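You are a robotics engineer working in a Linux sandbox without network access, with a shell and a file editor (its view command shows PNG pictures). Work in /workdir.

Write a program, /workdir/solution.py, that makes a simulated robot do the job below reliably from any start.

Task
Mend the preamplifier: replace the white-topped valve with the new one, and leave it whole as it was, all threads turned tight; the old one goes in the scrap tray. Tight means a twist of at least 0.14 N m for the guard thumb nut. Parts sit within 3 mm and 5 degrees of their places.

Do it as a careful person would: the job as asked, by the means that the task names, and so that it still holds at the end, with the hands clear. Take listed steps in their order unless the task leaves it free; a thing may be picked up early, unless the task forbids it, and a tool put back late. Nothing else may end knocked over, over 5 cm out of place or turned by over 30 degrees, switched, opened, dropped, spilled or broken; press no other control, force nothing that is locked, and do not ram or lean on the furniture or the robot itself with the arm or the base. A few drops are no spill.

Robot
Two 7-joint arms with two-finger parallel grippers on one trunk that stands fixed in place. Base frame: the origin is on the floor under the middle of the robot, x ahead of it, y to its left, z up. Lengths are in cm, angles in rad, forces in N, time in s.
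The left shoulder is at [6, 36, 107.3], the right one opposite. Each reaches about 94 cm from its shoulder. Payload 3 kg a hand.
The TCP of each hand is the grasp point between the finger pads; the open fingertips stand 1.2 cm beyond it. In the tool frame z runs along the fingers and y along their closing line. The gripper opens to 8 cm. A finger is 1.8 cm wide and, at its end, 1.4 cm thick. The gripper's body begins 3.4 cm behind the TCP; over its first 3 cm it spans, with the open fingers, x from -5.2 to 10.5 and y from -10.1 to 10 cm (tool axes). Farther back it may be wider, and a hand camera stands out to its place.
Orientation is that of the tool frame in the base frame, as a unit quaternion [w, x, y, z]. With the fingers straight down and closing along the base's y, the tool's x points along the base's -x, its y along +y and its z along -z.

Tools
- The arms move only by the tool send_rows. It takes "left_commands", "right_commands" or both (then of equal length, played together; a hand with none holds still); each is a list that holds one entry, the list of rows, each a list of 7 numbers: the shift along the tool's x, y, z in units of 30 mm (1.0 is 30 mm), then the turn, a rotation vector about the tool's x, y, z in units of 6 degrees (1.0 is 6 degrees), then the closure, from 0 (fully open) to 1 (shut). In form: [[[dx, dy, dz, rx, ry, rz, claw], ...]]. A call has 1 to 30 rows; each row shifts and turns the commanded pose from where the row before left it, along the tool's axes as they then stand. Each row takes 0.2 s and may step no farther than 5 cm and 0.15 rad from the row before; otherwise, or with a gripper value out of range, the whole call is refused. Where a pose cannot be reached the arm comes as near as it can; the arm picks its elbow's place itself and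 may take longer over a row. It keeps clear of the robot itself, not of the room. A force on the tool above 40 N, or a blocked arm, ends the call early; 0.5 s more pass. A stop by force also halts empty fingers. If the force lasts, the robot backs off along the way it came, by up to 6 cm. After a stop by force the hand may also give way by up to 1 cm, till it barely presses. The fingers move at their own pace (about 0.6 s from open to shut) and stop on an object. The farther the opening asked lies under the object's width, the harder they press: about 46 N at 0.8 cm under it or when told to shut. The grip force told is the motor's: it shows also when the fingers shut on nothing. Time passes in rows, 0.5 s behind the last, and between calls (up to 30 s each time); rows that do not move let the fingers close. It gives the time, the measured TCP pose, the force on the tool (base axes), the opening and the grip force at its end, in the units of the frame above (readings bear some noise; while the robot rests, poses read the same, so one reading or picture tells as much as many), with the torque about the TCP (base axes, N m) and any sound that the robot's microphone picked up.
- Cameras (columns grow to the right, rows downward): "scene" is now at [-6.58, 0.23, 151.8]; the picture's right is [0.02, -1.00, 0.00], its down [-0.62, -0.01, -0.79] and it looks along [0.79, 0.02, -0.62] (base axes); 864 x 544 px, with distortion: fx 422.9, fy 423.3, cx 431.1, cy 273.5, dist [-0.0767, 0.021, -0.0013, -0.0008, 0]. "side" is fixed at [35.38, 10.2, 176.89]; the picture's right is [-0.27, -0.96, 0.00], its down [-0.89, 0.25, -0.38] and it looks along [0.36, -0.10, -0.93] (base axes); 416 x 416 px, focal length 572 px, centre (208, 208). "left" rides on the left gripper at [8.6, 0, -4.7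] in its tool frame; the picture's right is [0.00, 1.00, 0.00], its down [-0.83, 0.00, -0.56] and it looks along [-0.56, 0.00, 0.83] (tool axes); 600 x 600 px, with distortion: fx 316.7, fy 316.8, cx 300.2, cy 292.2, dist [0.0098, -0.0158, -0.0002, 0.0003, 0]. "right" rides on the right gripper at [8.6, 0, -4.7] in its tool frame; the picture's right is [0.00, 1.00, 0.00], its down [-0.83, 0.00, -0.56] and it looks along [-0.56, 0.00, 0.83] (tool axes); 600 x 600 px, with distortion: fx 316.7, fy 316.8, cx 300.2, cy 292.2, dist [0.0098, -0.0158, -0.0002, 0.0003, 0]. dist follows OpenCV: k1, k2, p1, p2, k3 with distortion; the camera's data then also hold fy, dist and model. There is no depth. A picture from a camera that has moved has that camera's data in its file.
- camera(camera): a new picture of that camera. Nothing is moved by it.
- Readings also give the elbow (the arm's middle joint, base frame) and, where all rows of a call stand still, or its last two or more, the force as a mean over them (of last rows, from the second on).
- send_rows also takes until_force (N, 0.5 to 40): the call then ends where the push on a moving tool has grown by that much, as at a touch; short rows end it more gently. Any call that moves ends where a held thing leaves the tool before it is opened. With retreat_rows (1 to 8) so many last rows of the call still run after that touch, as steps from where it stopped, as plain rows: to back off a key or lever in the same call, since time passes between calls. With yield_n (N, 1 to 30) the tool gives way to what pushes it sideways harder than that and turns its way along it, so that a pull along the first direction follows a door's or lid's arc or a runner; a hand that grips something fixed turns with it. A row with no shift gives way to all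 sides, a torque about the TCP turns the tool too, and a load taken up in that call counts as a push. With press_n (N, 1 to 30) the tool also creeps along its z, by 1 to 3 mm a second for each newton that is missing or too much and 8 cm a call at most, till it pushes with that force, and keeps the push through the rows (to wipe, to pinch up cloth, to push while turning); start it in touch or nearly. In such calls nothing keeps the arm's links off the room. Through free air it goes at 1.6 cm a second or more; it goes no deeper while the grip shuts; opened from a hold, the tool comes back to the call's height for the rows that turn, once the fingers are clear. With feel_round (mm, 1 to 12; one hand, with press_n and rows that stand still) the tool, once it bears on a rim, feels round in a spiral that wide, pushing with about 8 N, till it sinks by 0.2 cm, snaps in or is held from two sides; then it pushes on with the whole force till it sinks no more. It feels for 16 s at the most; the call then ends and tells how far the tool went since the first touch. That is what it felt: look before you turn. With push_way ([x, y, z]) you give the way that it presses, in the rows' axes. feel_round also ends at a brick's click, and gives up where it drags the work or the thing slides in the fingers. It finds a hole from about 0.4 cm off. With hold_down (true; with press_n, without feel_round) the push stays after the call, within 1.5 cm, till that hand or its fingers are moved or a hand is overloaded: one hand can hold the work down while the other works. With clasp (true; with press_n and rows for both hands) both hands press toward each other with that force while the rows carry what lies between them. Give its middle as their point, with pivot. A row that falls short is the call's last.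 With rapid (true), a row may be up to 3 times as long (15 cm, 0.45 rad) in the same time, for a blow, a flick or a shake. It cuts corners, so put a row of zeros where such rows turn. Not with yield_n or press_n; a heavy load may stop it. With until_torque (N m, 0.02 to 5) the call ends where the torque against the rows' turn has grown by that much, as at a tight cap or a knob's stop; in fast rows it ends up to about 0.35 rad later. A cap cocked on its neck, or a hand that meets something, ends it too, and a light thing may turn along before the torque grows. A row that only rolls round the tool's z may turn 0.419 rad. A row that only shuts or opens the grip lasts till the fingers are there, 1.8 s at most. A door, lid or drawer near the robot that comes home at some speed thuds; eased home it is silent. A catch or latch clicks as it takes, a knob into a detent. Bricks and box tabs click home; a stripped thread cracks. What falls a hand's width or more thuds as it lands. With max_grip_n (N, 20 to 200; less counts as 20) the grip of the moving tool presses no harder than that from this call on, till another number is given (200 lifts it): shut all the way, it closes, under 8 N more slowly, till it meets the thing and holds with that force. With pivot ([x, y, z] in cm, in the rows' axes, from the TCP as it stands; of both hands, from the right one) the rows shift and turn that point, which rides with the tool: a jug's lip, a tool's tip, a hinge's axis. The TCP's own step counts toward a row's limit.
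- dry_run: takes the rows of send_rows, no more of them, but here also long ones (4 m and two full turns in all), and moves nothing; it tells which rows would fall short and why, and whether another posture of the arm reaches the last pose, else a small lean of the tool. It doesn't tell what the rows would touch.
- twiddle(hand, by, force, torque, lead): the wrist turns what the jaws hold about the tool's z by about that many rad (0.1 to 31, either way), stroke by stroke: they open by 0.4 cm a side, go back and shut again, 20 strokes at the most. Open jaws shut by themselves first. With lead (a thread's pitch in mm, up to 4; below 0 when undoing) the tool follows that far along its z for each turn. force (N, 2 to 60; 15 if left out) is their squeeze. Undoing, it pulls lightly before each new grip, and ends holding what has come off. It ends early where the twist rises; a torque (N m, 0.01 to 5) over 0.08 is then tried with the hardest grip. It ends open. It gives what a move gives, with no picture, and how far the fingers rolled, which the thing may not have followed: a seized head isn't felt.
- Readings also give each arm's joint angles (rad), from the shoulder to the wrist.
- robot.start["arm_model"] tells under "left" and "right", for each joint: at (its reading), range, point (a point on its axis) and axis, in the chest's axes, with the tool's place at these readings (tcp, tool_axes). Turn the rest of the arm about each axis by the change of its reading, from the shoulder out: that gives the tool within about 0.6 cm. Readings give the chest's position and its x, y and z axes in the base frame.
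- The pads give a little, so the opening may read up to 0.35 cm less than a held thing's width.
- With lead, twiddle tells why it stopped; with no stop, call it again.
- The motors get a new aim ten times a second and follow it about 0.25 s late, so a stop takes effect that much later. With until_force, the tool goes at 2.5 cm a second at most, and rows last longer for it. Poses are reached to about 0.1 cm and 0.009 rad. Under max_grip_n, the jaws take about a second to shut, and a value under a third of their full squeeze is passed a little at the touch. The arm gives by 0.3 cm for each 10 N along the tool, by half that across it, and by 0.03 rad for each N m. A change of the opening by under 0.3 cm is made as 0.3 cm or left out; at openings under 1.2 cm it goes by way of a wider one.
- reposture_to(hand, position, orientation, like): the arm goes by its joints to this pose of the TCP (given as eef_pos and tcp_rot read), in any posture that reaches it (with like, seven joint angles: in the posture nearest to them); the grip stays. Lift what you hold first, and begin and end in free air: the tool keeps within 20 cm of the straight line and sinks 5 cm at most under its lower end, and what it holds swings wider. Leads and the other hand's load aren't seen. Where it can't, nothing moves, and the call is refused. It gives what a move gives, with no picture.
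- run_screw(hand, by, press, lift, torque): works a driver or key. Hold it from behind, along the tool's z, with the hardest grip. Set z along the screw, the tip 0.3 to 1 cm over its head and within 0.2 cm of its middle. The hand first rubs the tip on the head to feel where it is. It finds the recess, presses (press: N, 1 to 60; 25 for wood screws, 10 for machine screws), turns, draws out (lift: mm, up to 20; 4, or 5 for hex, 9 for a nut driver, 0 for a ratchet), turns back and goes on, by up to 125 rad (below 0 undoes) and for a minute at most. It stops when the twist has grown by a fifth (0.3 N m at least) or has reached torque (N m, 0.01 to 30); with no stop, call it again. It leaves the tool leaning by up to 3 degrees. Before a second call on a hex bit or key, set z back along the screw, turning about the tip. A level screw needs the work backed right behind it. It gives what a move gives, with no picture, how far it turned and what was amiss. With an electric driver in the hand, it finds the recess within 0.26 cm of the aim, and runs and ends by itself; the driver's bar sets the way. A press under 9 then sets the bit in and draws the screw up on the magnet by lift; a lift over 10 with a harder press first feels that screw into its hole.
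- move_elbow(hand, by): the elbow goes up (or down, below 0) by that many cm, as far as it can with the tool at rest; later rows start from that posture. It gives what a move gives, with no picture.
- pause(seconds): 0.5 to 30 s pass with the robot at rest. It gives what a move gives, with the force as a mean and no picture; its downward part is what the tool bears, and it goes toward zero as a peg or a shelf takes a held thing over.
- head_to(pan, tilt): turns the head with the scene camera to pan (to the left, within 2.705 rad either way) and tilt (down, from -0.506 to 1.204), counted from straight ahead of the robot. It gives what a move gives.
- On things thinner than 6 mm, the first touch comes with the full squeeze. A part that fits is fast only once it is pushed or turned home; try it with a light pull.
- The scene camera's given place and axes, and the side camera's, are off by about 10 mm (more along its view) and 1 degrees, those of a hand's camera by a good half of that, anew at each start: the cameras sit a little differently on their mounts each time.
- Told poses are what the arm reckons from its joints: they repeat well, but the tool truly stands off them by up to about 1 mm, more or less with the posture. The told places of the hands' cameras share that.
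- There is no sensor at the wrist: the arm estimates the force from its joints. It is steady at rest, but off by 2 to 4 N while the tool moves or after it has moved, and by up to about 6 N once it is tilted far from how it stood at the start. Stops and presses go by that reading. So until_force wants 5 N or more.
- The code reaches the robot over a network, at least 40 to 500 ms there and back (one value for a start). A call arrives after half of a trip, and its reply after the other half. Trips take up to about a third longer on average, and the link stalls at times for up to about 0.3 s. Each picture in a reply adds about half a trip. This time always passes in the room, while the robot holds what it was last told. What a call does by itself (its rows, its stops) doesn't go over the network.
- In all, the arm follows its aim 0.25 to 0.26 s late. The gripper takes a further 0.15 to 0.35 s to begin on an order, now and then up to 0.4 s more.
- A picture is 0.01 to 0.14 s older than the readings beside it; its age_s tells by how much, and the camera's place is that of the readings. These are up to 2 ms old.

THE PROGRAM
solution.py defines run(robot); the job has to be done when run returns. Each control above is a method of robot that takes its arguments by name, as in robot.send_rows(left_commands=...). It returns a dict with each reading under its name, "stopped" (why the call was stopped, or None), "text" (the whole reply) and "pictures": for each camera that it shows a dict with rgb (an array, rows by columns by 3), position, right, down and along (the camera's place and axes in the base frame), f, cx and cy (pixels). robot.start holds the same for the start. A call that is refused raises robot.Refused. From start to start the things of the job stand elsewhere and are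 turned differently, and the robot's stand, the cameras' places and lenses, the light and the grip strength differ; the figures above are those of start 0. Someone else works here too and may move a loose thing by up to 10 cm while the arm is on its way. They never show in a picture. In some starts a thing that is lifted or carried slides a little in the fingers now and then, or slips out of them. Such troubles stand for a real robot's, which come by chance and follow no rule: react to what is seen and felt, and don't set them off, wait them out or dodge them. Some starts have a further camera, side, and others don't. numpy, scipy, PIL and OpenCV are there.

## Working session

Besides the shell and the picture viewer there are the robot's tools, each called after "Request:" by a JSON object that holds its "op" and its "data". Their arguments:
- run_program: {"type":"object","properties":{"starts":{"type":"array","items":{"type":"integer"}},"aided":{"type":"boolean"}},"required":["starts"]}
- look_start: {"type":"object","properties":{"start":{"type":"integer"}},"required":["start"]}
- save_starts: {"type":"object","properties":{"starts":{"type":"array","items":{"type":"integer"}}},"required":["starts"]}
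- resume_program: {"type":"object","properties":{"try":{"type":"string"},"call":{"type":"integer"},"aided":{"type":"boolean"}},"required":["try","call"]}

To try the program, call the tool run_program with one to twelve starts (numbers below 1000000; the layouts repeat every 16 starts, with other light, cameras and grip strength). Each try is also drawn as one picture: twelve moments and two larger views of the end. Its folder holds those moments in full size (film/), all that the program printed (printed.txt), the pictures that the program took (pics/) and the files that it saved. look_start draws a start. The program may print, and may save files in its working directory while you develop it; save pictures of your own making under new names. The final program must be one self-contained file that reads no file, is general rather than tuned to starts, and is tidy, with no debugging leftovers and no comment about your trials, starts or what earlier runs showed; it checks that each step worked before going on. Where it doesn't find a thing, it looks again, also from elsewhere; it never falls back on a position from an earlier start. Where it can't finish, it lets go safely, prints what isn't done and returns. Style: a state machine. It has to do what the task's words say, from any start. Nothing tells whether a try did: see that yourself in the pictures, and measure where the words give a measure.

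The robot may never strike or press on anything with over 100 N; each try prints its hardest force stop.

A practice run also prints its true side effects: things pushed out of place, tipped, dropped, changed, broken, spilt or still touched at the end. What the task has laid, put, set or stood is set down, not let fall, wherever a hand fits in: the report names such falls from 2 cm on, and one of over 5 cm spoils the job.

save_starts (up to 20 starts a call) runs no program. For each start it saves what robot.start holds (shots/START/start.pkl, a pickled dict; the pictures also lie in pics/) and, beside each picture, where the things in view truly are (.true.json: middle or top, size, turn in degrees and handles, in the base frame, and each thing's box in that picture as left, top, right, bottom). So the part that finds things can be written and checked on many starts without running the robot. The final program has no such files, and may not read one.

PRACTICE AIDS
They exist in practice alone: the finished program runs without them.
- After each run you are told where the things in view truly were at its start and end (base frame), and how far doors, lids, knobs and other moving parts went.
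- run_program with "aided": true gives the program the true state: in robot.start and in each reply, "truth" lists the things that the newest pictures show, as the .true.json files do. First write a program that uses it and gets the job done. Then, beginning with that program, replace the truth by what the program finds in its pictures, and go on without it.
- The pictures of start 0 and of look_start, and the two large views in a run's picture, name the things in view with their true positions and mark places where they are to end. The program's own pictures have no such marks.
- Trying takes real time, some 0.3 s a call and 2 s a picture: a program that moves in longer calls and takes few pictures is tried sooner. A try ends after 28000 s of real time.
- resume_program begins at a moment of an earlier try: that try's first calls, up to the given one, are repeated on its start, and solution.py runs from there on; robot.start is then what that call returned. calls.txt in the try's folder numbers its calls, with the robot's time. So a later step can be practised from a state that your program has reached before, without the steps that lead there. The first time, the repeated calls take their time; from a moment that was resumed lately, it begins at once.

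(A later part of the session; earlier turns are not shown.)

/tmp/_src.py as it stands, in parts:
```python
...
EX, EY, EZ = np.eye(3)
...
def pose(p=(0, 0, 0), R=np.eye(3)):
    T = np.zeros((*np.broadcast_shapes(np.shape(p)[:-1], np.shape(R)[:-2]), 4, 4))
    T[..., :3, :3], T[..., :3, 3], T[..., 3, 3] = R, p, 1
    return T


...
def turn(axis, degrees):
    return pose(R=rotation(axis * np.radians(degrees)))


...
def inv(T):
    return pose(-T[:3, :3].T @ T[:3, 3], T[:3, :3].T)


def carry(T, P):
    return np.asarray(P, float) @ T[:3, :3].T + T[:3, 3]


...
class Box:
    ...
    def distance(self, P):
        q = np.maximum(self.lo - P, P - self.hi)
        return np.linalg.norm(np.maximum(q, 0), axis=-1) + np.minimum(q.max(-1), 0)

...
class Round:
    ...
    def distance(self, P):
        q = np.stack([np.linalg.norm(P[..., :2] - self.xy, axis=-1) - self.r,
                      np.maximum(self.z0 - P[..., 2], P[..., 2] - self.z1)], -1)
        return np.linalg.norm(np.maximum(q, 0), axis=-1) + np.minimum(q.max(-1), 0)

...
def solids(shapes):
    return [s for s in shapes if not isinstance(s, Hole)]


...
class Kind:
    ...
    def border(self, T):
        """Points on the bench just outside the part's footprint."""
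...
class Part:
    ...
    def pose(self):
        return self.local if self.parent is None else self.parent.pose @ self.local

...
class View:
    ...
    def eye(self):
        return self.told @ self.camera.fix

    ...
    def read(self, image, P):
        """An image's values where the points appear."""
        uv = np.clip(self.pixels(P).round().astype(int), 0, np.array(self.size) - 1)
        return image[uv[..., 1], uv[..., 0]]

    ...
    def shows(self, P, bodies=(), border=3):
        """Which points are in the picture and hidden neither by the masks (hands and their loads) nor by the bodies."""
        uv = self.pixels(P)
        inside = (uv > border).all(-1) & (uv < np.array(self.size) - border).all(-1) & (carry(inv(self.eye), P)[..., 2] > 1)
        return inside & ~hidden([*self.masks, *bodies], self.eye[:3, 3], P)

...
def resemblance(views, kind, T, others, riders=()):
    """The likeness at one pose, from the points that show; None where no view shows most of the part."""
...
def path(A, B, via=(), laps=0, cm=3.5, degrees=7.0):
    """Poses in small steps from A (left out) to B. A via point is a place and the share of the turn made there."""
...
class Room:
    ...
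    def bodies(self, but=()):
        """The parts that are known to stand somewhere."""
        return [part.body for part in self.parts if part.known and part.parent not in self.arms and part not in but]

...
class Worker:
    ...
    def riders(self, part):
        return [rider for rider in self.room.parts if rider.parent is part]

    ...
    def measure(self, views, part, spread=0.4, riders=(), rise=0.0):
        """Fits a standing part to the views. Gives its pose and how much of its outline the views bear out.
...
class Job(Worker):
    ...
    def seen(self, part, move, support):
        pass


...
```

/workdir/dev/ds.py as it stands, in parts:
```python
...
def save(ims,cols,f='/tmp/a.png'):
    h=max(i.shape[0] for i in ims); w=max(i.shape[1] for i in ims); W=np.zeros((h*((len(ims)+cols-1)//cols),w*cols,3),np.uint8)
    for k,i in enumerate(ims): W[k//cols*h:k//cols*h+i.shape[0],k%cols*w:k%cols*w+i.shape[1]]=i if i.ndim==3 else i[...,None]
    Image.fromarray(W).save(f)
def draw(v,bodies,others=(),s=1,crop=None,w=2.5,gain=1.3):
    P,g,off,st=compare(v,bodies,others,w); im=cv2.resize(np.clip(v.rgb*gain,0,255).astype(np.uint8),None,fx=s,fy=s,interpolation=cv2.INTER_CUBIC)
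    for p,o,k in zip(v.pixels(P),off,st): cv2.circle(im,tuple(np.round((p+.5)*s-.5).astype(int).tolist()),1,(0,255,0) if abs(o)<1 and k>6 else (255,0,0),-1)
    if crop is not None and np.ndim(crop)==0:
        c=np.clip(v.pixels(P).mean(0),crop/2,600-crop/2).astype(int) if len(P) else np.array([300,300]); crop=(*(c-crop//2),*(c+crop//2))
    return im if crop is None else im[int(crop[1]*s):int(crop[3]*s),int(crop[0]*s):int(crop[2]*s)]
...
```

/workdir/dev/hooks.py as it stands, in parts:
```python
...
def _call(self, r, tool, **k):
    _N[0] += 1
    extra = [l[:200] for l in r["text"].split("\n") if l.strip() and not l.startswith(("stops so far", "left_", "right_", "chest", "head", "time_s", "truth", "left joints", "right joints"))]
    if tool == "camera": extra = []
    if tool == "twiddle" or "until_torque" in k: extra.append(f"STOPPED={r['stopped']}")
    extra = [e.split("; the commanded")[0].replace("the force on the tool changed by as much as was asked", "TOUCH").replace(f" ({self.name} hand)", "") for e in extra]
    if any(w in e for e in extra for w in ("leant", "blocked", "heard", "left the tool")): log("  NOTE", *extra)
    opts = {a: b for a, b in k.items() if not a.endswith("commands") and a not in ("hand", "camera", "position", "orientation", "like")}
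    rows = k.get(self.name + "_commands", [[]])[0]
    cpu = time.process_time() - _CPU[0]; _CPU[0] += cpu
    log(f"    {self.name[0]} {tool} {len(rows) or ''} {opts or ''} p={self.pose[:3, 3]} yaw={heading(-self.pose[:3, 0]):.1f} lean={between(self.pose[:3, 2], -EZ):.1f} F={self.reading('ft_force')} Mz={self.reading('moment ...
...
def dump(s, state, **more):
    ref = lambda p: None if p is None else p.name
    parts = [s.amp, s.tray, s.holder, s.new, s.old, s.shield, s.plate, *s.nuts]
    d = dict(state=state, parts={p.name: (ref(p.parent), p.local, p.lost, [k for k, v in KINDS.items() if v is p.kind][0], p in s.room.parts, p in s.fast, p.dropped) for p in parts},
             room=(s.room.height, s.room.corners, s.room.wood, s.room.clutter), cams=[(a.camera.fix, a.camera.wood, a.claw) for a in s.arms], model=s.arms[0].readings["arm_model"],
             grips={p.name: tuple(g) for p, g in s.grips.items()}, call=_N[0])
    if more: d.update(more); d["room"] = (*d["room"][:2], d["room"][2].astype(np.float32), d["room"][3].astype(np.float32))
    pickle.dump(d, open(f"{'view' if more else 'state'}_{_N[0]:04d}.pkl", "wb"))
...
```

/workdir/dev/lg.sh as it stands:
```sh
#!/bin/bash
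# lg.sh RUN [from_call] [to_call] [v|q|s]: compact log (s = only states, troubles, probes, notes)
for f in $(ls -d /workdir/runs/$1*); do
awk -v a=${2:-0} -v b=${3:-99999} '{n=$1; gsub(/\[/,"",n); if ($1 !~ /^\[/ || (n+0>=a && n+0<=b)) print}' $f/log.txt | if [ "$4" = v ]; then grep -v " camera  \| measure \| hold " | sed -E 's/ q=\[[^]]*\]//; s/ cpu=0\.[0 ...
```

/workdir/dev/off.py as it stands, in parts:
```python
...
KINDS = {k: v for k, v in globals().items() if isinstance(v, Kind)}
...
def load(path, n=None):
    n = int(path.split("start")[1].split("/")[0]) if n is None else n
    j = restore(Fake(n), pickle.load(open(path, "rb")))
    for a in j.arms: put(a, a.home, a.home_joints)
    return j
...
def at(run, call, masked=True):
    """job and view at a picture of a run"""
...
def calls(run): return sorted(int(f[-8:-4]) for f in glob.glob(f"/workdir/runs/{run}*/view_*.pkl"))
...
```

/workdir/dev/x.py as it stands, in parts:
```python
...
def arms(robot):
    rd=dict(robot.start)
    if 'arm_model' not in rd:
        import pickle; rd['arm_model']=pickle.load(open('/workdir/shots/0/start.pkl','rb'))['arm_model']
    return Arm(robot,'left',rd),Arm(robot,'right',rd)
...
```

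View /tmp/a.png

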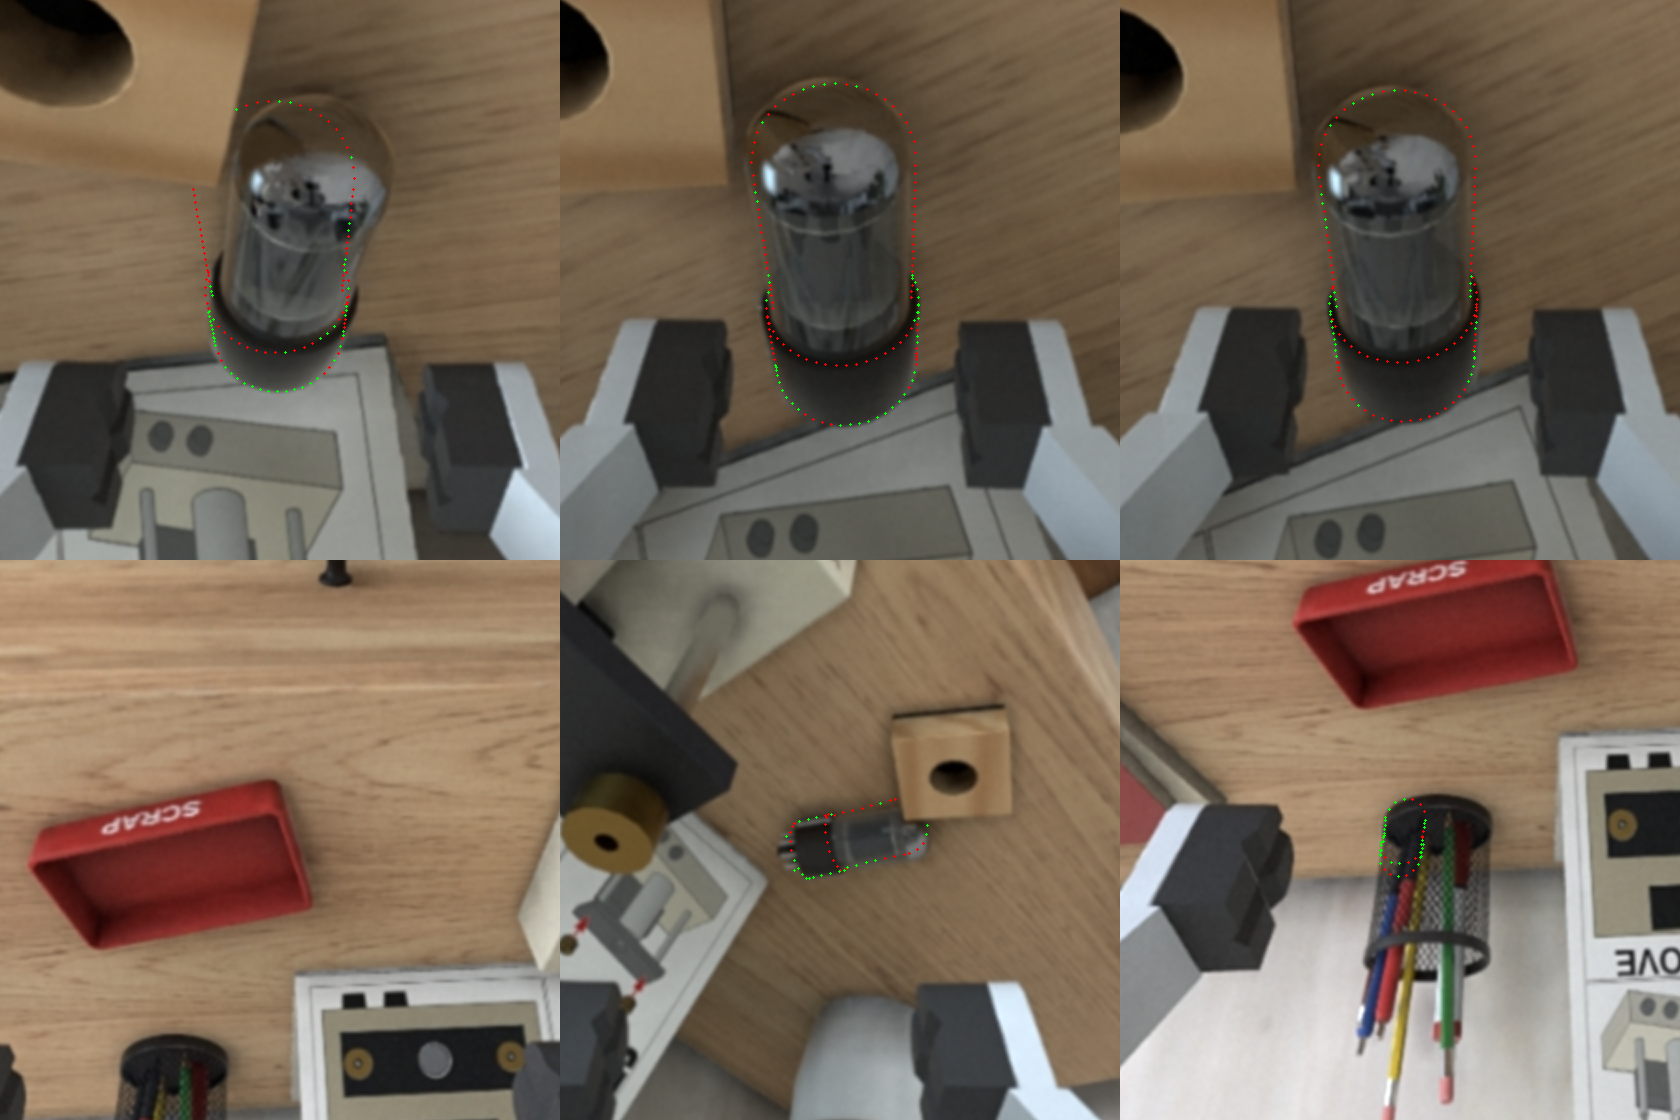

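```bash
cd /workdir && for r in runs/030_* runs/038_*; do grep -B1 "NOT CONFIRMED" $r/log.txt | grep measure | sed -E "s/ at \[[^]]*\] [-0-9.]*//; s/ +/ /g; s|^|$(basename $r) |" | cut -c1-140; done; du -sh runs; df -h /workdir | tail -1
```

```text
030_start46 [210 819s] measure guard plate sup=0.11 d=[0.47 0.56 0. ] ERR [-0.1 6.37 -0.12] yaw 44.9/-45.0 tilt 0.0/0
030_start51 [251 934s] measure right nut sup=0.18 d=[-0.17 -0.1 0. ] ERR [-0.2 -0.02 -0.32] yaw 0.0/55.0 tilt 0.0/90
030_start51 [272 988s] measure right nut sup=0.19 d=[-0.11 -0. 0. ] ERR [-0.16 -0. -0.32] yaw 0.0/55.0 tilt 0.0/90
030_start51 [293 1043s] measure right nut sup=0.19 d=[-0.11 -0.01 0. ] ERR [-0.17 0.01 -0.32] yaw 0.0/55.0 tilt 0.0/90
030_start51 [315 1100s] measure right nut sup=0.19 d=[-0.2 -0.1 0. ] ERR [-0.19 -0.01 -0.32] yaw 0.0/55.0 tilt 0.0/90
030_start51 [336 1156s] measure right nut sup=0.18 d=[-0.17 -0.07 0. ] ERR [-0.18 0.01 -0.32] yaw 0.0/55.0 tilt 0.0/90
030_start51 [358 1213s] measure right nut sup=0.18 d=[-0.18 -0.01 0. ] ERR [-0.18 0.05 -0.32] yaw 0.0/55.0 tilt 0.0/90
030_start51 [379 1268s] measure right nut sup=0.19 d=[-0.14 -0.04 0. ] ERR [-0.18 0.02 -0.32] yaw 0.0/55.0 tilt 0.0/90
030_start51 [401 1326s] measure right nut sup=0.17 d=[-0.16 -0.05 0. ] ERR [-0.18 0.02 -0.32] yaw 0.0/55.0 tilt 0.0/90
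030_start51 [422 1384s] measure right nut sup=0.20 d=[-0.12 -0.03 0. ] ERR [-0.18 -0. -0.32] yaw 0.0/55.0 tilt 0.0/90
030_start51 [444 1442s] measure right nut sup=0.18 d=[-0.19 -0.05 0. ] ERR [-0.21 0.01 -0.32] yaw 0.0/55.0 tilt 0.0/90
030_start51 [465 1500s] measure right nut sup=0.19 d=[-0.13 -0.04 0. ] ERR [-0.15 0. -0.32] yaw 0.0/55.0 tilt 0.0/90
030_start54 [38 100s] measure new valve sup=0.46 d=[-0.04 0.01 -0. ] ERR [0.04 0.03 0.01] yaw 163.0/56.0 tilt 92.4/93
030_start54 [47 138s] measure new valve sup=0.49 d=[-0.02 -0.06 -0. ] ERR [0.05 0.01 0.01] yaw 162.9/56.0 tilt 92.4/93
030_start54 [56 176s] measure new valve sup=0.46 d=[-0.04 -0.03 0. ] ERR [0.05 0.01 0.01] yaw 162.9/56.0 tilt 92.4/93
030_start54 [65 214s] measure new valve sup=0.51 d=[-0.03 -0.03 -0. ] ERR [0.02 0.02 0.01] yaw 162.9/56.0 tilt 92.4/93
030_start54 [75 253s] measure new valve sup=0.49 d=[ 0.01 -0.01 -0. ] ERR [0.11 0.03 0.01] yaw 162.3/56.0 tilt 92.4/93
030_start54 [84 291s] measure new valve sup=0.50 d=[-0.05 -0.03 0. ] ERR [0.04 0.01 0.01] yaw 162.9/56.0 tilt 92.4/93
030_start54 [94 331s] measure new valve sup=0.48 d=[-0.05 -0. 0. ] ERR [0.05 0.01 0.01] yaw 162.9/56.0 tilt 92.4/93
030_start54 [103 369s] measure new valve sup=0.45 d=[-0.05 -0.02 0. ] ERR [ 0.05 -0.01 0.01] yaw 162.9/56.0 tilt 92.4/93
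030_start54 [112 406s] measure new valve sup=0.48 d=[-0.07 -0.09 0. ] ERR [0.02 0.01 0.01] yaw 162.9/56.0 tilt 92.4/93
030_start54 [136 491s] measure new valve sup=0.45 d=[-0.06 -0.01 0. ] ERR [-0. -0.02 0.01] yaw 162.5/61.0 tilt 92.4/93
030_start54 [145 532s] measure new valve sup=0.44 d=[-0.01 -0.03 0. ] ERR [ 0.04 -0. 0.01] yaw 162.3/61.0 tilt 92.4/93
030_start55 [220 842s] measure right nut sup=0.01 d=[-0.02 0.01 0. ] ERR [-0.05 9.91 -0.04] yaw -75.8/47.0 tilt 0.0/0
038_start56 [38 74s] measure new valve sup=0.30 d=[ 0.09 0.07 -0. ] ERR [0.04 0.11 0.03] yaw -94.6/158.0 tilt 92.4/93
038_start56 [65 140s] measure new valve sup=0.43 d=[ 0.06 -0.03 0. ] ERR [0.22 0.05 0.03] yaw 0.5/-106.0 tilt 92.4/93
038_start58 [234 808s] measure left nut sup=0.13 d=[ 0.48 -0.69 0. ] ERR [ 0.46 -0.34 -0.17] yaw -120.0/149.0 tilt 0.0/0
038_start63 [38 82s] measure new valve sup=0.37 d=[ 0.02 -0.02 0. ] ERR [-0.01 -0.11 -0. ] yaw 51.0/-57.0 tilt 92.4/93
038_start63 [47 108s] measure new valve sup=0.43 d=[ 0.19 -0.27 -0. ] ERR [-0. -0.09 -0. ] yaw 51.6/-57.0 tilt 92.4/93
038_start63 [56 134s] measure new valve sup=0.45 d=[ 0.18 -0.1 0. ] ERR [-0.04 0.03 -0. ] yaw 51.8/-57.0 tilt 92.4/93
038_start63 [255 912s] measure guard plate sup=0.02 d=[ 0.05 -0.03 0. ] ERR [-8.58 -2.82 -0.06] yaw 89.8/-1.0 tilt 0.0/0
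038_start63 [258 918s] measure guard plate sup=0.04 d=[-0.14 0.1 0. ] ERR [-3.56 -1.07 -0.06] yaw 90.0/0.0 tilt 0.0/0
038_start66 [38 80s] measure new valve sup=0.44 d=[ 0.06 -0.01 -0. ] ERR [ 0.09 -0.09 -0.02] yaw -18.5/-130.0 tilt 92.4/93
038_start66 [51 111s] measure new valve sup=0.40 d=[-0. -0.02 -0. ] ERR [-0. -0.03 -0.02] yaw -22.5/-130.0 tilt 92.4/93
038_start66 [64 143s] measure new valve sup=0.36 d=[0.14 0.02 0. ] ERR [ 0.12 -0.03 -0.02] yaw -23.6/-130.0 tilt 92.4/93
038_start66 [78 177s] measure new valve sup=0.42 d=[-0. -0.06 -0. ] ERR [ 0.03 -0.05 -0.02] yaw -23.6/-130.0 tilt 92.4/93
4.1G	runs
/dev/vda        252G  5.7G   76G   7% /
```

```bash
cd /workdir && cat > dev/conf.py <<'E'
"""confirm statistics: python3 dev/conf.py 'RUNGLOB' out.pkl [every]; variants are patched in below"""
exec(open('/workdir/dev/off.py').read())
TRUE = {"guard plate": ("guard plate", .49), "shield": ("valve shield", 4.33), "left nut": ("guard thumb nut", .75), "right nut": ("guard thumb nut", .75),
        "new valve": ("valve", 4.1), "old valve": ("white-topped valve", 4.1), "holder": ("valve holder", 1.), "scrap tray": ("scrap tray", 1.2)}
def terr(j, p):
    if p.name not in TRUE: return 0.0
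    name, z = TRUE[p.name]; c = carry(p.pose, (0, 0, z))
    ts = [t for t in j.arms[0].readings.get("truth", []) if t["name"] == name and "centre" in t]
    return min([np.linalg.norm(t["centre"] - c) for t in ts], default=np.nan)
def res2(views, kind, T, others, riders=()):
    groups = [(tint, carry(T, P), 0.0) for tint, P in kind.tints.items()]
    views = [view for view in views if view.shows(np.vstack([P for _, P, _ in groups]), others).mean() > 0.7]
    score = 1.0
    for tint, P, floor in groups + [("wood", kind.border(T), 0.35)] if views else ():
        own = [s for s in solids(kind.shapes) if floor or s.distance(carry(inv(T), P)).min() > 0.05]
        hiding = [*others, *riders, (own, T)]
        shown = np.concatenate([view.tint(tint, P[view.shows(P, hiding)]) for view in views])
        score *= floor + (1 - floor) * (float(shown.mean()) if len(shown) else 0.8)
    return score if views else None
_slopes = slopes
def slopes_local(view, uv, normals, width):
    level = view.soft[np.clip(uv[:, 1].astype(int), 0, 599), np.clip(uv[:, 0].astype(int), 0, 599)]
    return _slopes(view, uv, normals, width) * np.clip(130 / (level + 35), 1, 2)[:, None]
rows = []; dice = np.random.default_rng(0)
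for d in sorted(sum([glob.glob(f'/workdir/runs/{g}*') for g in sys.argv[1].split()], [])):
    run_ = os.path.basename(d)
    for c in calls(run_):
        meta = pickle.load(open(f'{d}/view_{c:04d}.pkl', 'rb'))
        lying = meta['parts']['new valve'][0] is None and not meta['parts']['new valve'][2]
        if meta['room'][1] is None or meta['parts']['holder'][1] is None or not (lying or dice.random() < float(sys.argv[3])): continue
        j, arm, v = at(run_, c); v.soft = cv2.blur(v.rgb.mean(2), (15, 15))
        for p in j.room.parts:
            if p.parent is None and p.known and np.linalg.norm(p.middle - v.eye[:3, 3]) < 35 and terr(j, p) < 0.6:
                T0 = p.pose; riders = j.riders(p)
                for positive in (1, 0):
                    p.pose = T0 if positive else pose(carry(turn(EZ, dice.uniform(0, 360)), (dice.uniform(3, 9), 0, 0))) @ T0
                    others = j.room.bodies([p, *riders]); rb = [r.body for r in riders]
                    if not positive and distance(others, carry(p.pose, p.kind.skin)).min() < 0: continue
                    a = resemblance([v], p.kind, p.pose, others, rb)
                    if a is None: continue
                    a2 = res2([v], p.kind, p.pose, others, rb)
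                    slopes = _slopes; s1 = j.measure([v], p, riders=riders)[1]
                    slopes = slopes_local; s2 = j.measure([v], p, riders=riders)[1]
                    rows.append((run_, c, [k for k, w in KINDS.items() if w is p.kind][0], positive, a, a2, s1, s2, np.linalg.norm(p.middle - v.eye[:3, 3])))
                p.pose = T0
pickle.dump(rows, open(sys.argv[2], 'wb')); print(len(rows))
E
(OMP_NUM_THREADS=1 timeout 550 python3 dev/conf.py '038_' /tmp/c1.pkl 0.2 & OMP_NUM_THREADS=1 timeout 550 python3 dev/conf.py '030_' /tmp/c2.pkl 0.15; wait)
cat > /tmp/t.py <<'E'
import pickle,numpy as np
np.set_printoptions(suppress=True,precision=2,linewidth=200)
R=pickle.load(open('/tmp/c1.pkl','rb'))+pickle.load(open('/tmp/c2.pkl','rb'))
for k in sorted({r[2] for r in R}):
    for pos in (1,0):
        A=np.array([r[4:] for r in R if r[2]==k and r[3]==pos])
        if not len(A): continue
        q=(0,2,10,50) if pos else (50,90,98,100)
        f=lambda a,s: np.percentile(s*np.maximum(a,.25)**.5,q)
        print(k,pos,len(A),'old',f(A[:,0],A[:,2]),'a2',f(A[:,1],A[:,2]),'a2s2',f(A[:,1],A[:,3]),'alike',np.percentile(A[:,1],q))
E
python3 /tmp/t.py
```

```text
248
436
AMP 1 81 old [0.27 0.35 0.48 0.6 ] a2 [0.33 0.35 0.48 0.6 ] a2s2 [0.36 0.38 0.52 0.66] alike [0.23 0.32 0.7  0.92]
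AMP 0 53 old [0.08 0.12 0.15 0.26] a2 [0.08 0.12 0.15 0.26] a2s2 [0.09 0.13 0.16 0.28] alike [0.17 0.4  0.48 0.52]
FULL_HOLDER 1 32 old [0.32 0.4  0.45 0.53] a2 [0.32 0.4  0.45 0.53] a2s2 [0.45 0.5  0.56 0.61] alike [0.73 0.75 0.77 0.8 ]
FULL_HOLDER 0 24 old [0.08 0.17 0.23 0.24] a2 [0.08 0.17 0.23 0.24] a2s2 [0.11 0.18 0.25 0.27] alike [0.72 0.8  0.89 0.96]
HOLDER 1 100 old [0.31 0.32 0.35 0.82] a2 [0.31 0.32 0.35 0.82] a2s2 [0.33 0.33 0.36 0.83] alike [0.08 0.09 0.16 0.93]
HOLDER 0 54 old [0.05 0.14 0.18 0.19] a2 [0.05 0.14 0.18 0.19] a2s2 [0.07 0.16 0.21 0.23] alike [0.   0.22 0.5  0.66]
LYING_NUT 1 2 old [0.64 0.64 0.64 0.66] a2 [0.64 0.64 0.64 0.66] a2s2 [0.7  0.7  0.7  0.71] alike [1. 1. 1. 1.]
LYING_NUT 0 2 old [0.06 0.09 0.09 0.09] a2 [0.06 0.09 0.09 0.09] a2s2 [0.06 0.09 0.09 0.09] alike [0. 0. 0. 0.]
NUT 1 77 old [0.18 0.42 0.48 0.8 ] a2 [0.18 0.42 0.48 0.8 ] a2s2 [0.19 0.54 0.65 0.89] alike [0.6  0.74 0.93 0.99]
NUT 0 59 old [0.02 0.06 0.08 0.09] a2 [0.02 0.06 0.08 0.09] a2s2 [0.03 0.06 0.08 0.1 ] alike [0.   0.04 0.27 0.36]
PLATE 1 15 old [0.5  0.51 0.57 0.66] a2 [0.5  0.51 0.57 0.66] a2s2 [0.66 0.68 0.75 0.82] alike [0.8  0.83 0.93 1.  ]
PLATE 0 11 old [0.04 0.1  0.2  0.23] a2 [0.04 0.1  0.2  0.23] a2s2 [0.06 0.11 0.24 0.27] alike [0.21 0.31 0.65 0.74]
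SHIELD 1 8 old [0.38 0.4  0.48 0.7 ] a2 [0.38 0.4  0.48 0.7 ] a2s2 [0.38 0.41 0.51 0.74] alike [0.93 0.94 0.98 1.  ]
SHIELD 0 6 old [0.05 0.1  0.1  0.1 ] a2 [0.05 0.1  0.1  0.1 ] a2s2 [0.07 0.1  0.11 0.11] alike [0.05 0.21 0.26 0.27]
TRAY 1 28 old [0.49 0.49 0.54 0.69] a2 [0.49 0.49 0.54 0.69] a2s2 [0.5  0.5  0.57 0.71] alike [0.58 0.61 0.67 0.95]
TRAY 0 30 old [0.09 0.19 0.32 0.33] a2 [0.09 0.19 0.32 0.33] a2s2 [0.1  0.22 0.38 0.43] alike [0.25 0.43 0.68 0.75]
VALVE 1 75 old [0.2  0.24 0.26 0.36] a2 [0.22 0.23 0.26 0.43] a2s2 [0.26 0.28 0.31 0.52] alike [0.   0.01 0.3  0.72]
VALVE 0 27 old [0.05 0.15 0.21 0.23] a2 [0.05 0.16 0.22 0.25] a2s2 [0.06 0.17 0.27 0.3 ] alike [0.   0.07 0.58 0.7 ]
```

```bash
cd /workdir && cat > /tmp/t.py <<'E'
exec(open('/workdir/dev/off.py').read())
R=pickle.load(open('/tmp/c1.pkl','rb'))+pickle.load(open('/tmp/c2.pkl','rb'))
V=sorted([r for r in R if r[2]=='VALVE' and r[3]],key=lambda r:r[7]*max(r[5],.25)**.5)
ims=[];seen=set()
for r in V:
    if r[0] in seen: continue
    seen.add(r[0])
    j,arm,v=at(r[0],r[1]);p=j.new
    print(r[:2],np.round(r[4:],2),[ (t, v.tint(t,carry(p.pose,P)).round(1)) for t,P in p.kind.tints.items()][0], v.tint('wood',p.kind.border(p.pose)).mean().round(2), v.camera.wood, v.read(v.rgb,carry(p.pose,p.kind.tints['black'])).mean(1).round())
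    ims.append(draw(v,[p.body],j.room.bodies([p]),s=1.5,crop=240))
    if len(ims)==8: break
save(ims,4)
E
OMP_NUM_THREADS=1 python3 /tmp/t.py
```

```text
('030_start54', 145) [ 0.59  0.25  0.44  0.52 11.41] ('black', array([1., 1., 1., 1., 1., 1., 1., 1.])) 0.67 [110.27  87.58  66.06] [19. 19. 19. 21. 15. 14.  5. 14.]
('038_start70', 99) [ 0.    0.01  0.55  0.57 12.37] ('black', array([0., 0., 0., 0., 0., 0., 0., 0.])) 0.64 [101.16  81.1   58.83] [54. 66. 43. 86. 69. 55. 75. 72.]
('038_start57', 40) [ 0.86  0.45  0.43  0.47 12.82] ('black', array([1., 1., 1., 1., 1., 1., 1., 1.])) 0.54 [79.4  66.51 52.55] [16. 16. 16. 17. 10. 10. 11. 19.]
('038_start56', 38) [ 0.81  0.65  0.3   0.39 11.96] ('black', array([1., 1., 1., 1., 1., 1., 1., 1.])) 0.95 [120.25  93.69  65.07] [17. 20. 22. 23. 12. 14. 13. 13.]
('038_start63', 69) [0.2  0.38 0.39 0.54 7.58] ('black', array([1. , 1. , 1. , 1. , 1. , 1. , 0.2, 1. ])) 0.62 [173.34 147.48 122.67] [14. 24. 16. 24.  9. 13. 90. 46.]
('030_start53', 41) [ 0.86  0.6   0.35  0.45 10.66] ('black', array([1., 1., 1., 1., 1., 1., 1., 1.])) 0.46 [85.71 74.51 60.44] [23. 24. 18. 22. 16. 10.  6.  6.]
('030_start48', 40) [ 0.26  0.56  0.52  0.55 12.81] ('black', array([0. , 0. , 0. , 0. , 1. , 0.3, 1. , 0.5])) 0.56 [99.98 90.65 72.56] [189. 241.  59.  62.  29.  50.  33.  45.]
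('038_start64', 41) [ 0.36  0.54  0.53  0.59 11.73] ('black', array([1. , 1. , 0.8, 1. , 0. , 0. , 0. , 0. ])) 0.69 [91.15 81.91 67.17] [32. 26. 38. 34. 60. 72. 93. 88.]
```

View /tmp/a.png

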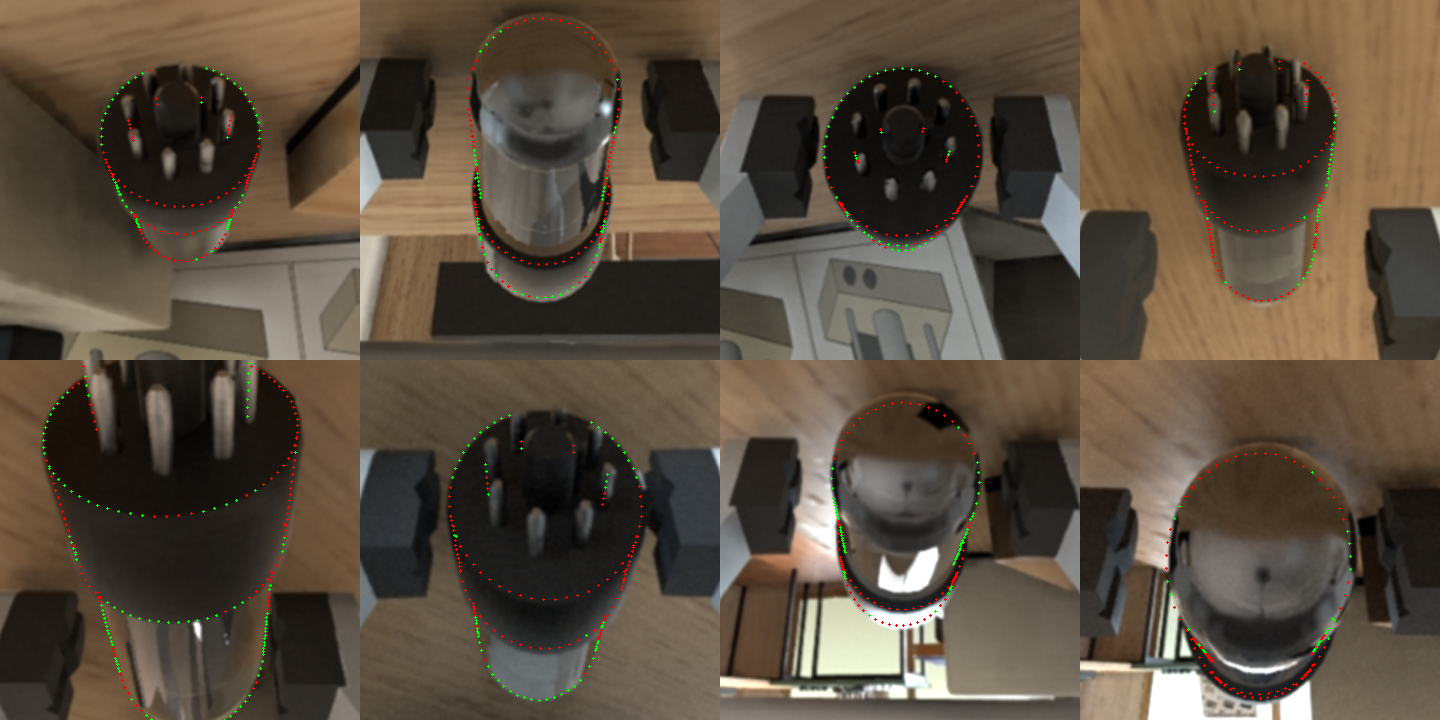

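```bash
cd /workdir && cat > /tmp/t.py <<'E'
import pickle,numpy as np
np.set_printoptions(suppress=True,precision=2,linewidth=200)
R=pickle.load(open('/tmp/c1.pkl','rb'))+pickle.load(open('/tmp/c2.pkl','rb'))
for k in sorted({r[2] for r in R}):
  for lo,hi in ((0,17),(17,99)):
    out=[]
    for pos in (1,0):
        A=np.array([r[4:] for r in R if r[2]==k and r[3]==pos and lo<r[8]<hi])
        if not len(A): continue
        q=(0,5,50) if pos else (50,95,100)
        out.append(f"{pos} n={len(A)} s1 {np.percentile(A[:,2],q)} s2 {np.percentile(A[:,3],q)} sc {np.percentile(A[:,3]*np.maximum(A[:,1],.25)**.5,q)}")
    print(k,lo,*out)
E
python3 /tmp/t.py
```

```text
AMP 0 1 n=12 s1 [0.48 0.5  0.58] s2 [0.52 0.54 0.63] sc [0.36 0.44 0.56] 0 n=2 s1 [0.16 0.16 0.16] s2 [0.17 0.18 0.18] sc [0.09 0.09 0.09]
AMP 17 1 n=69 s1 [0.44 0.57 0.67] s2 [0.52 0.61 0.75] sc [0.38 0.45 0.67] 0 n=51 s1 [0.16 0.23 0.4 ] s2 [0.18 0.25 0.41] sc [0.09 0.14 0.28]
FULL_HOLDER 0 1 n=14 s1 [0.36 0.46 0.58] s2 [0.51 0.59 0.7 ] sc [0.45 0.53 0.62] 0 n=10 s1 [0.07 0.15 0.18] s2 [0.08 0.19 0.19] sc [0.07 0.17 0.19]
FULL_HOLDER 17 1 n=18 s1 [0.51 0.52 0.6 ] s2 [0.59 0.63 0.68] sc [0.52 0.55 0.61] 0 n=14 s1 [0.12 0.26 0.29] s2 [0.18 0.28 0.3 ] sc [0.14 0.24 0.27]
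HOLDER 0 1 n=34 s1 [0.47 0.52 0.7 ] s2 [0.54 0.56 0.72] sc [0.33 0.33 0.59] 0 n=11 s1 [0.11 0.17 0.2 ] s2 [0.13 0.19 0.22] sc [0.06 0.1  0.11]
HOLDER 17 1 n=66 s1 [0.69 0.76 0.88] s2 [0.73 0.79 0.9 ] sc [0.43 0.68 0.88] 0 n=43 s1 [0.11 0.3  0.38] s2 [0.15 0.34 0.4 ] sc [0.07 0.19 0.23]
LYING_NUT 0
LYING_NUT 17 1 n=2 s1 [0.64 0.64 0.66] s2 [0.7  0.7  0.71] sc [0.7  0.7  0.71] 0 n=2 s1 [0.11 0.18 0.19] s2 [0.11 0.18 0.19] sc [0.06 0.09 0.09]
NUT 0 1 n=31 s1 [0.19 0.42 0.76] s2 [0.21 0.54 0.88] sc [0.19 0.54 0.87] 0 n=21 s1 [0.03 0.11 0.12] s2 [0.05 0.11 0.13] sc [0.03 0.06 0.07]
NUT 17 1 n=46 s1 [0.58 0.61 0.83] s2 [0.72 0.76 0.91] sc [0.7  0.75 0.9 ] 0 n=38 s1 [0.04 0.15 0.16] s2 [0.06 0.16 0.17] sc [0.03 0.08 0.1 ]
PLATE 0 1 n=9 s1 [0.5  0.54 0.67] s2 [0.66 0.71 0.87] sc [0.66 0.71 0.82] 0 n=7 s1 [0.07 0.23 0.26] s2 [0.12 0.28 0.31] sc [0.06 0.22 0.27]
PLATE 17 1 n=6 s1 [0.6  0.61 0.68] s2 [0.79 0.79 0.85] sc [0.72 0.74 0.84] 0 n=4 s1 [0.09 0.17 0.18] s2 [0.12 0.19 0.2 ] sc [0.06 0.1  0.11]
SHIELD 0 1 n=4 s1 [0.38 0.4  0.53] s2 [0.38 0.41 0.59] sc [0.38 0.41 0.59] 0 n=4 s1 [0.08 0.11 0.12] s2 [0.11 0.13 0.13] sc [0.06 0.07 0.07]
SHIELD 17 1 n=4 s1 [0.75 0.76 0.78] s2 [0.76 0.77 0.8 ] sc [0.76 0.77 0.8 ] 0 n=2 s1 [0.2  0.21 0.21] s2 [0.21 0.21 0.21] sc [0.1  0.11 0.11]
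TRAY 0 1 n=1 s1 [0.52 0.52 0.52] s2 [0.51 0.51 0.51] sc [0.51 0.51 0.51] 0 n=2 s1 [0.22 0.4  0.42] s2 [0.29 0.51 0.54] sc [0.22 0.41 0.43]
TRAY 17 1 n=27 s1 [0.62 0.64 0.73] s2 [0.65 0.66 0.79] sc [0.5  0.55 0.73] 0 n=28 s1 [0.16 0.35 0.41] s2 [0.19 0.38 0.45] sc [0.1  0.22 0.34]
VALVE 0 1 n=75 s1 [0.3  0.37 0.51] s2 [0.39 0.48 0.58] sc [0.26 0.3  0.52] 0 n=21 s1 [0.09 0.29 0.3 ] s2 [0.12 0.3  0.33] sc [0.06 0.17 0.25]
VALVE 17 0 n=6 s1 [0.11 0.36 0.37] s2 [0.15 0.41 0.43] sc [0.07 0.27 0.3 ]
```

```bash
cd /workdir && for r in runs/028_* runs/030_* runs/038_*; do echo "$(basename $r): $(grep -E 'TROUBLE|SLIDE' $r/log.txt | sed -E 's/ +/ /g; s/belief.*//; s/^\[([0-9]+) [0-9]+s\]/\1/; s/TROUBLE //; s/the force on the tool/force/' | cut -c1-75 | awk '{k=$0; sub(/^[0-9]+ /,"",k)} !s[k]++' | head -6 | tr '\n' '|')"; done
```

```text
028_start32: 370 FIT_SHIELD: the shield does not go into its place|
028_start33: 8 SURVEY: the left arm has no free way|55 STAND_VALVE: not where it was: the holder|
028_start34: 
028_start35: 
028_start36: 158 SCRAP_VALVE: not where it was: the scrap tray|
028_start37: 70 STAND_VALVE: not where it was: the holder|
028_start38: 45 STAND_VALVE: not to be found: the new valve|61 STAND_VALVE: the new valve can't be reached|
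028_start39: 240 SCRAP_VALVE: not where it was: the scrap tray|
028_start40: 106 UNDO_NUTS: the right nut does not come down to its place|147 LIFT_SHIELD: the left hand met something on its way|177 LIFT_SHIELD: the left arm was stopped: stopped in row 10 (left hand): t|194 LIFT_SHIELD: not to be found: the shield|322 FIT_SHIELD: no grip suits the shield|
028_start41: 64 STAND_VALVE: not where it was: the holder|95 STAND_VALVE: the left arm was stopped: stopped in row 18 (left hand): th|105 STAND_VALVE: the left arm has no free way|
028_start42: 49 STAND_VALVE: the left hand met something on its way|90 STAND_VALVE: the left arm was stopped: stopped in row 11 (left hand): th|113 STAND_VALVE: the left arm has no free way|
028_start43: 
030_start44: 52 SLIDE new valve move=[-0.31 0. 0.07] |73 SLIDE left nut move=[0. 0. 0.4] |90 SLIDE right nut move=[-0.01 0. 0.26] |104 LIFT_PLATE: the left arm was stopped: stopped in row 8 (left hand): the|
030_start45: 109 LIFT_PLATE: the place for the guard plate is not free|
030_start46: 143 SLIDE old valve move=[0.15 0. 0.21] |210 FIT_PLATE: not where it was: the guard plate|210 FIT_PLATE: no grip suits the guard plate|
030_start47: 
030_start48: 
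030_start49: 145 SLIDE old valve move=[ 0.07 0. -0.32] |
030_start50: 
030_start51: 171 SLIDE new valve move=[-0. 0. 0.64] |229 TIGHTEN_NUTS: the left arm was stopped: stopped in row 3 (left hand): t|251 TIGHTEN_NUTS: not where it was: the right nut|
030_start52: 57 SLIDE new valve move=[-0.25 0. 0.05] |118 LIFT_PLATE: the guard plate does not come down to its place|121 SLIDE guard plate move=[0. 0. 0.56] |
030_start53: 88 SLIDE left nut move=[-0. 0. 0.42] |107 SLIDE right nut move=[-0. 0. 0.22] |122 LIFT_PLATE: there is no room to set the guard plate down|
030_start54: 38 STAND_VALVE: not where it was: the new valve|
030_start55: 49 SLIDE new valve move=[-0.24 0. 0.05] |143 SLIDE old valve move=[-0.03 0. 0.26] |220 TIGHTEN_NUTS: not where it was: the right nut|
038_start56: 38 STAND_VALVE: not where it was: the new valve|103 SLIDE left nut move=[0. 0. 0.22] |
038_start57: 67 SLIDE new valve move=[-0.22 0. 0. ] |
038_start58: 64 SLIDE new valve move=[-0.3 0. 0.06] |70 SLIDE new valve move=[-0.23 0. 0.05] |229 FIT_PLATE: the left arm was stopped: stopped in row 4 (left hand): the |242 FIT_PLATE: not to be found: the guard plate|
038_start59: 51 SLIDE new valve move=[-0.27 0. -0. ] |110 SLIDE guard plate move=[0. 0. 0.62] |
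038_start60: 49 SLIDE new valve move=[-0.22 0. 0.05] |
038_start61: 50 SLIDE new valve move=[-0.24 0. 0. ] |213 FIT_PLATE: the fingers shut to 5.3 cm, which is not the guard plate|253 TIGHTEN_NUTS: the left arm was stopped: stopped in row 6 (left hand): t|262 TIGHTEN_NUTS: the right nut can't be reached|
038_start62: 88 SLIDE right nut move=[-0. 0. 0.27] |
038_start63: 38 STAND_VALVE: not where it was: the new valve|98 SLIDE new valve move=[-0.28 0. 0. ] |255 FIT_PLATE: not where it was: the guard plate|258 FIT_PLATE: the guard plate can't be reached|
038_start64: 
038_start65: 55 SLIDE new valve move=[-0.25 0. 0. ] |110 LIFT_PLATE: the left arm was stopped: stopped in row 3 (left hand): the|237 SLIDE guard plate move=[-0. 0. 0.25] |
038_start66: 38 STAND_VALVE: not where it was: the new valve|83 STAND_VALVE: the new valve can't be reached|
038_start70: 108 SLIDE new valve move=[-0.23 0. -0. ] |
```

```bash
cd /workdir && W=200 dev/lg.sh 038_start58 222 262 v | head -70
```

```text
[223 795s] l rows 10 {'until_force': 6.0} p=[71.07 43.09 81.19] yaw=-0.3 lean=0.4 F=[ 0.3 -0.4 0.6] Mz=0.15 gap=6.19
[225 796s] l rows 1 p=[71.1 43.09 81.19] yaw=-0.8 lean=0.3 F=[ 0.5 0.4 -0.7] Mz=0.09 gap=4.34 stopped in row 1: the force on the tool passed its limit at 40 N (the readings are from after the stop)
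[226 799s] l rows 10 p=[71.12 43.08 83.55] yaw=-0.7 lean=0.3 F=[-1.3 1.4 -1.9] Mz=0.08 gap=4.34
[227 800s] l rows 3 p=[71.13 43.07 85.21] yaw=-0.7 lean=0.3 F=[-0.4 0.3 -2.8] Mz=0.04 gap=4.34
[229 802s] NOTE stopped in row 4: the held thing left the tool
[229 802s] l rows 18 p=[71.02 35.79 94.8 ] yaw=-20.6 lean=0.3 F=[-0.5 1.9 -1.7] Mz=0.09 gap=0.0 stopped in row 4: the held thing left the tool
[229 802s] TROUBLE FIT_PLATE: the left arm was stopped: stopped in row 4 (left hand): the held thing left the tool; the commanded pose is now the measured one
[230 803s] l rows 1 p=[71.01 35.77 94.84] yaw=-20.6 lean=0.3 F=[ 0. 2.2 -1.1] Mz=0.05 gap=3.89
[231 805s] l rows 4 p=[67.94 35.83 92.93] yaw=0.0 lean=0.3 F=[ 1.5 1.8 -0.1] Mz=0.12 gap=3.89
[233 808s] l rows 12 p=[69.14 40.86 96.34] yaw=-69.9 lean=0.3 F=[ 0.4 2.8 -1.4] Mz=-0.03 gap=3.89
[234 808s] look_below guard plate -> None [([70.0, 34.1, 81.8], -39.0, 11)]
[234 808s] NOT CONFIRMED left nut
[234 808s] seek guard plate False
[234 808s] seek guard plate False
[234 808s] seek left nut False
[234 808s] seek left nut False
[235 815s] l rows 19 p=[ 61.45 33.77 100.14] yaw=50.3 lean=10.0 F=[ 1. 0.7 -1.6] Mz=-0.10 gap=3.89 cpu=2.2
[237 816s] l rows 4 p=[ 61.34 23.53 100.3 ] yaw=50.6 lean=10.0 F=[-0.1 2.6 0.9] Mz=-0.03 gap=3.89
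[238 816s] seek guard plate False
[238 816s] seek guard plate False
[238 816s] seek left nut False
[238 816s] seek left nut False
[239 824s] l rows 16 p=[ 61.38 48.1 100.29] yaw=-50.5 lean=10.1 F=[-1.1 1.3 1.2] Mz=0.06 gap=3.89 cpu=3.9
[241 826s] l rows 4 p=[ 61.43 37.73 100.08] yaw=-50.4 lean=10.2 F=[-1.4 3.4 0.4] Mz=-0.03 gap=3.89
[242 826s] seek guard plate False
[242 826s] seek guard plate False
[242 826s] seek left nut False
[242 826s] seek left nut False
[242 826s] STATE FIT_PLATE
[242 826s] TROUBLE FIT_PLATE: not to be found: the guard plate
[243 835s] l rows 9 p=[67.91 35.8 93.03] yaw=0.2 lean=0.3 F=[-0.4 1.6 0.7] Mz=0.16 gap=3.89 cpu=6.2
[245 838s] l rows 12 p=[69.17 40.83 96.36] yaw=-70.0 lean=0.2 F=[-1. 1.6 -0.4] Mz=0.02 gap=3.89
[246 838s] look_below guard plate -> None [([70.0, 34.1, 81.8], -39.0, 11)]
[246 838s] seek guard plate False
[246 838s] seek guard plate False
[246 838s] seek left nut False
[246 838s] seek left nut False
[247 845s] l rows 19 p=[ 61.39 33.86 100.12] yaw=50.4 lean=10.1 F=[-0.8 2.2 -0.2] Mz=-0.07 gap=3.89 cpu=2.5
[249 847s] l rows 4 p=[ 61.32 23.46 100.25] yaw=50.1 lean=10.0 F=[-0.4 0.9 -1.3] Mz=-0.01 gap=3.89
[250 847s] seek guard plate False
[250 847s] seek guard plate False
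[250 847s] seek left nut False
[250 847s] seek left nut False
[251 856s] l rows 16 p=[ 61.3 48.14 100.35] yaw=-50.1 lean=9.9 F=[0.4 0.8 0.2] Mz=-0.02 gap=3.89 cpu=4.4
[253 857s] l rows 4 p=[ 61.44 37.72 100.18] yaw=-50.3 lean=10.1 F=[-0.2 2.3 0.5] Mz=0.01 gap=3.89
[254 857s] seek guard plate False
[254 857s] seek guard plate False
[254 857s] seek left nut False
[254 857s] seek left nut False
[254 857s] STATE FIT_PLATE
[254 857s] TROUBLE FIT_PLATE: not to be found: the guard plate
[255 866s] l rows 9 p=[67.9 35.83 93.04] yaw=-0.1 lean=0.3 F=[-0.7 1.5 -1.2] Mz=-0.03 gap=3.89 cpu=6.2
[257 870s] l rows 12 p=[67.32 38.71 92.49] yaw=-70.4 lean=11.7 F=[-1.6 0.6 0.6] Mz=0.00 gap=3.89
[258 870s] look_below guard plate -> None [([70.0, 34.1, 81.8], -39.0, 11)]
[258 870s] seek guard plate False
[258 870s] seek guard plate False
[258 870s] seek left nut False
[258 870s] seek left nut False
[259 876s] l rows 19 p=[ 61.42 33.86 100.13] yaw=50.7 lean=10.3 F=[ 0.3 1.7 -1.4] Mz=-0.04 gap=3.89 cpu=2.4
[261 878s] l rows 4 p=[ 61.33 23.42 100.32] yaw=50.4 lean=9.7 F=[-1.6 1.7 -0.5] Mz=-0.07 gap=3.89
[262 878s] seek guard plate False
[262 878s] seek guard plate False
[262 878s] seek left nut False
[262 878s] seek left nut False
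```

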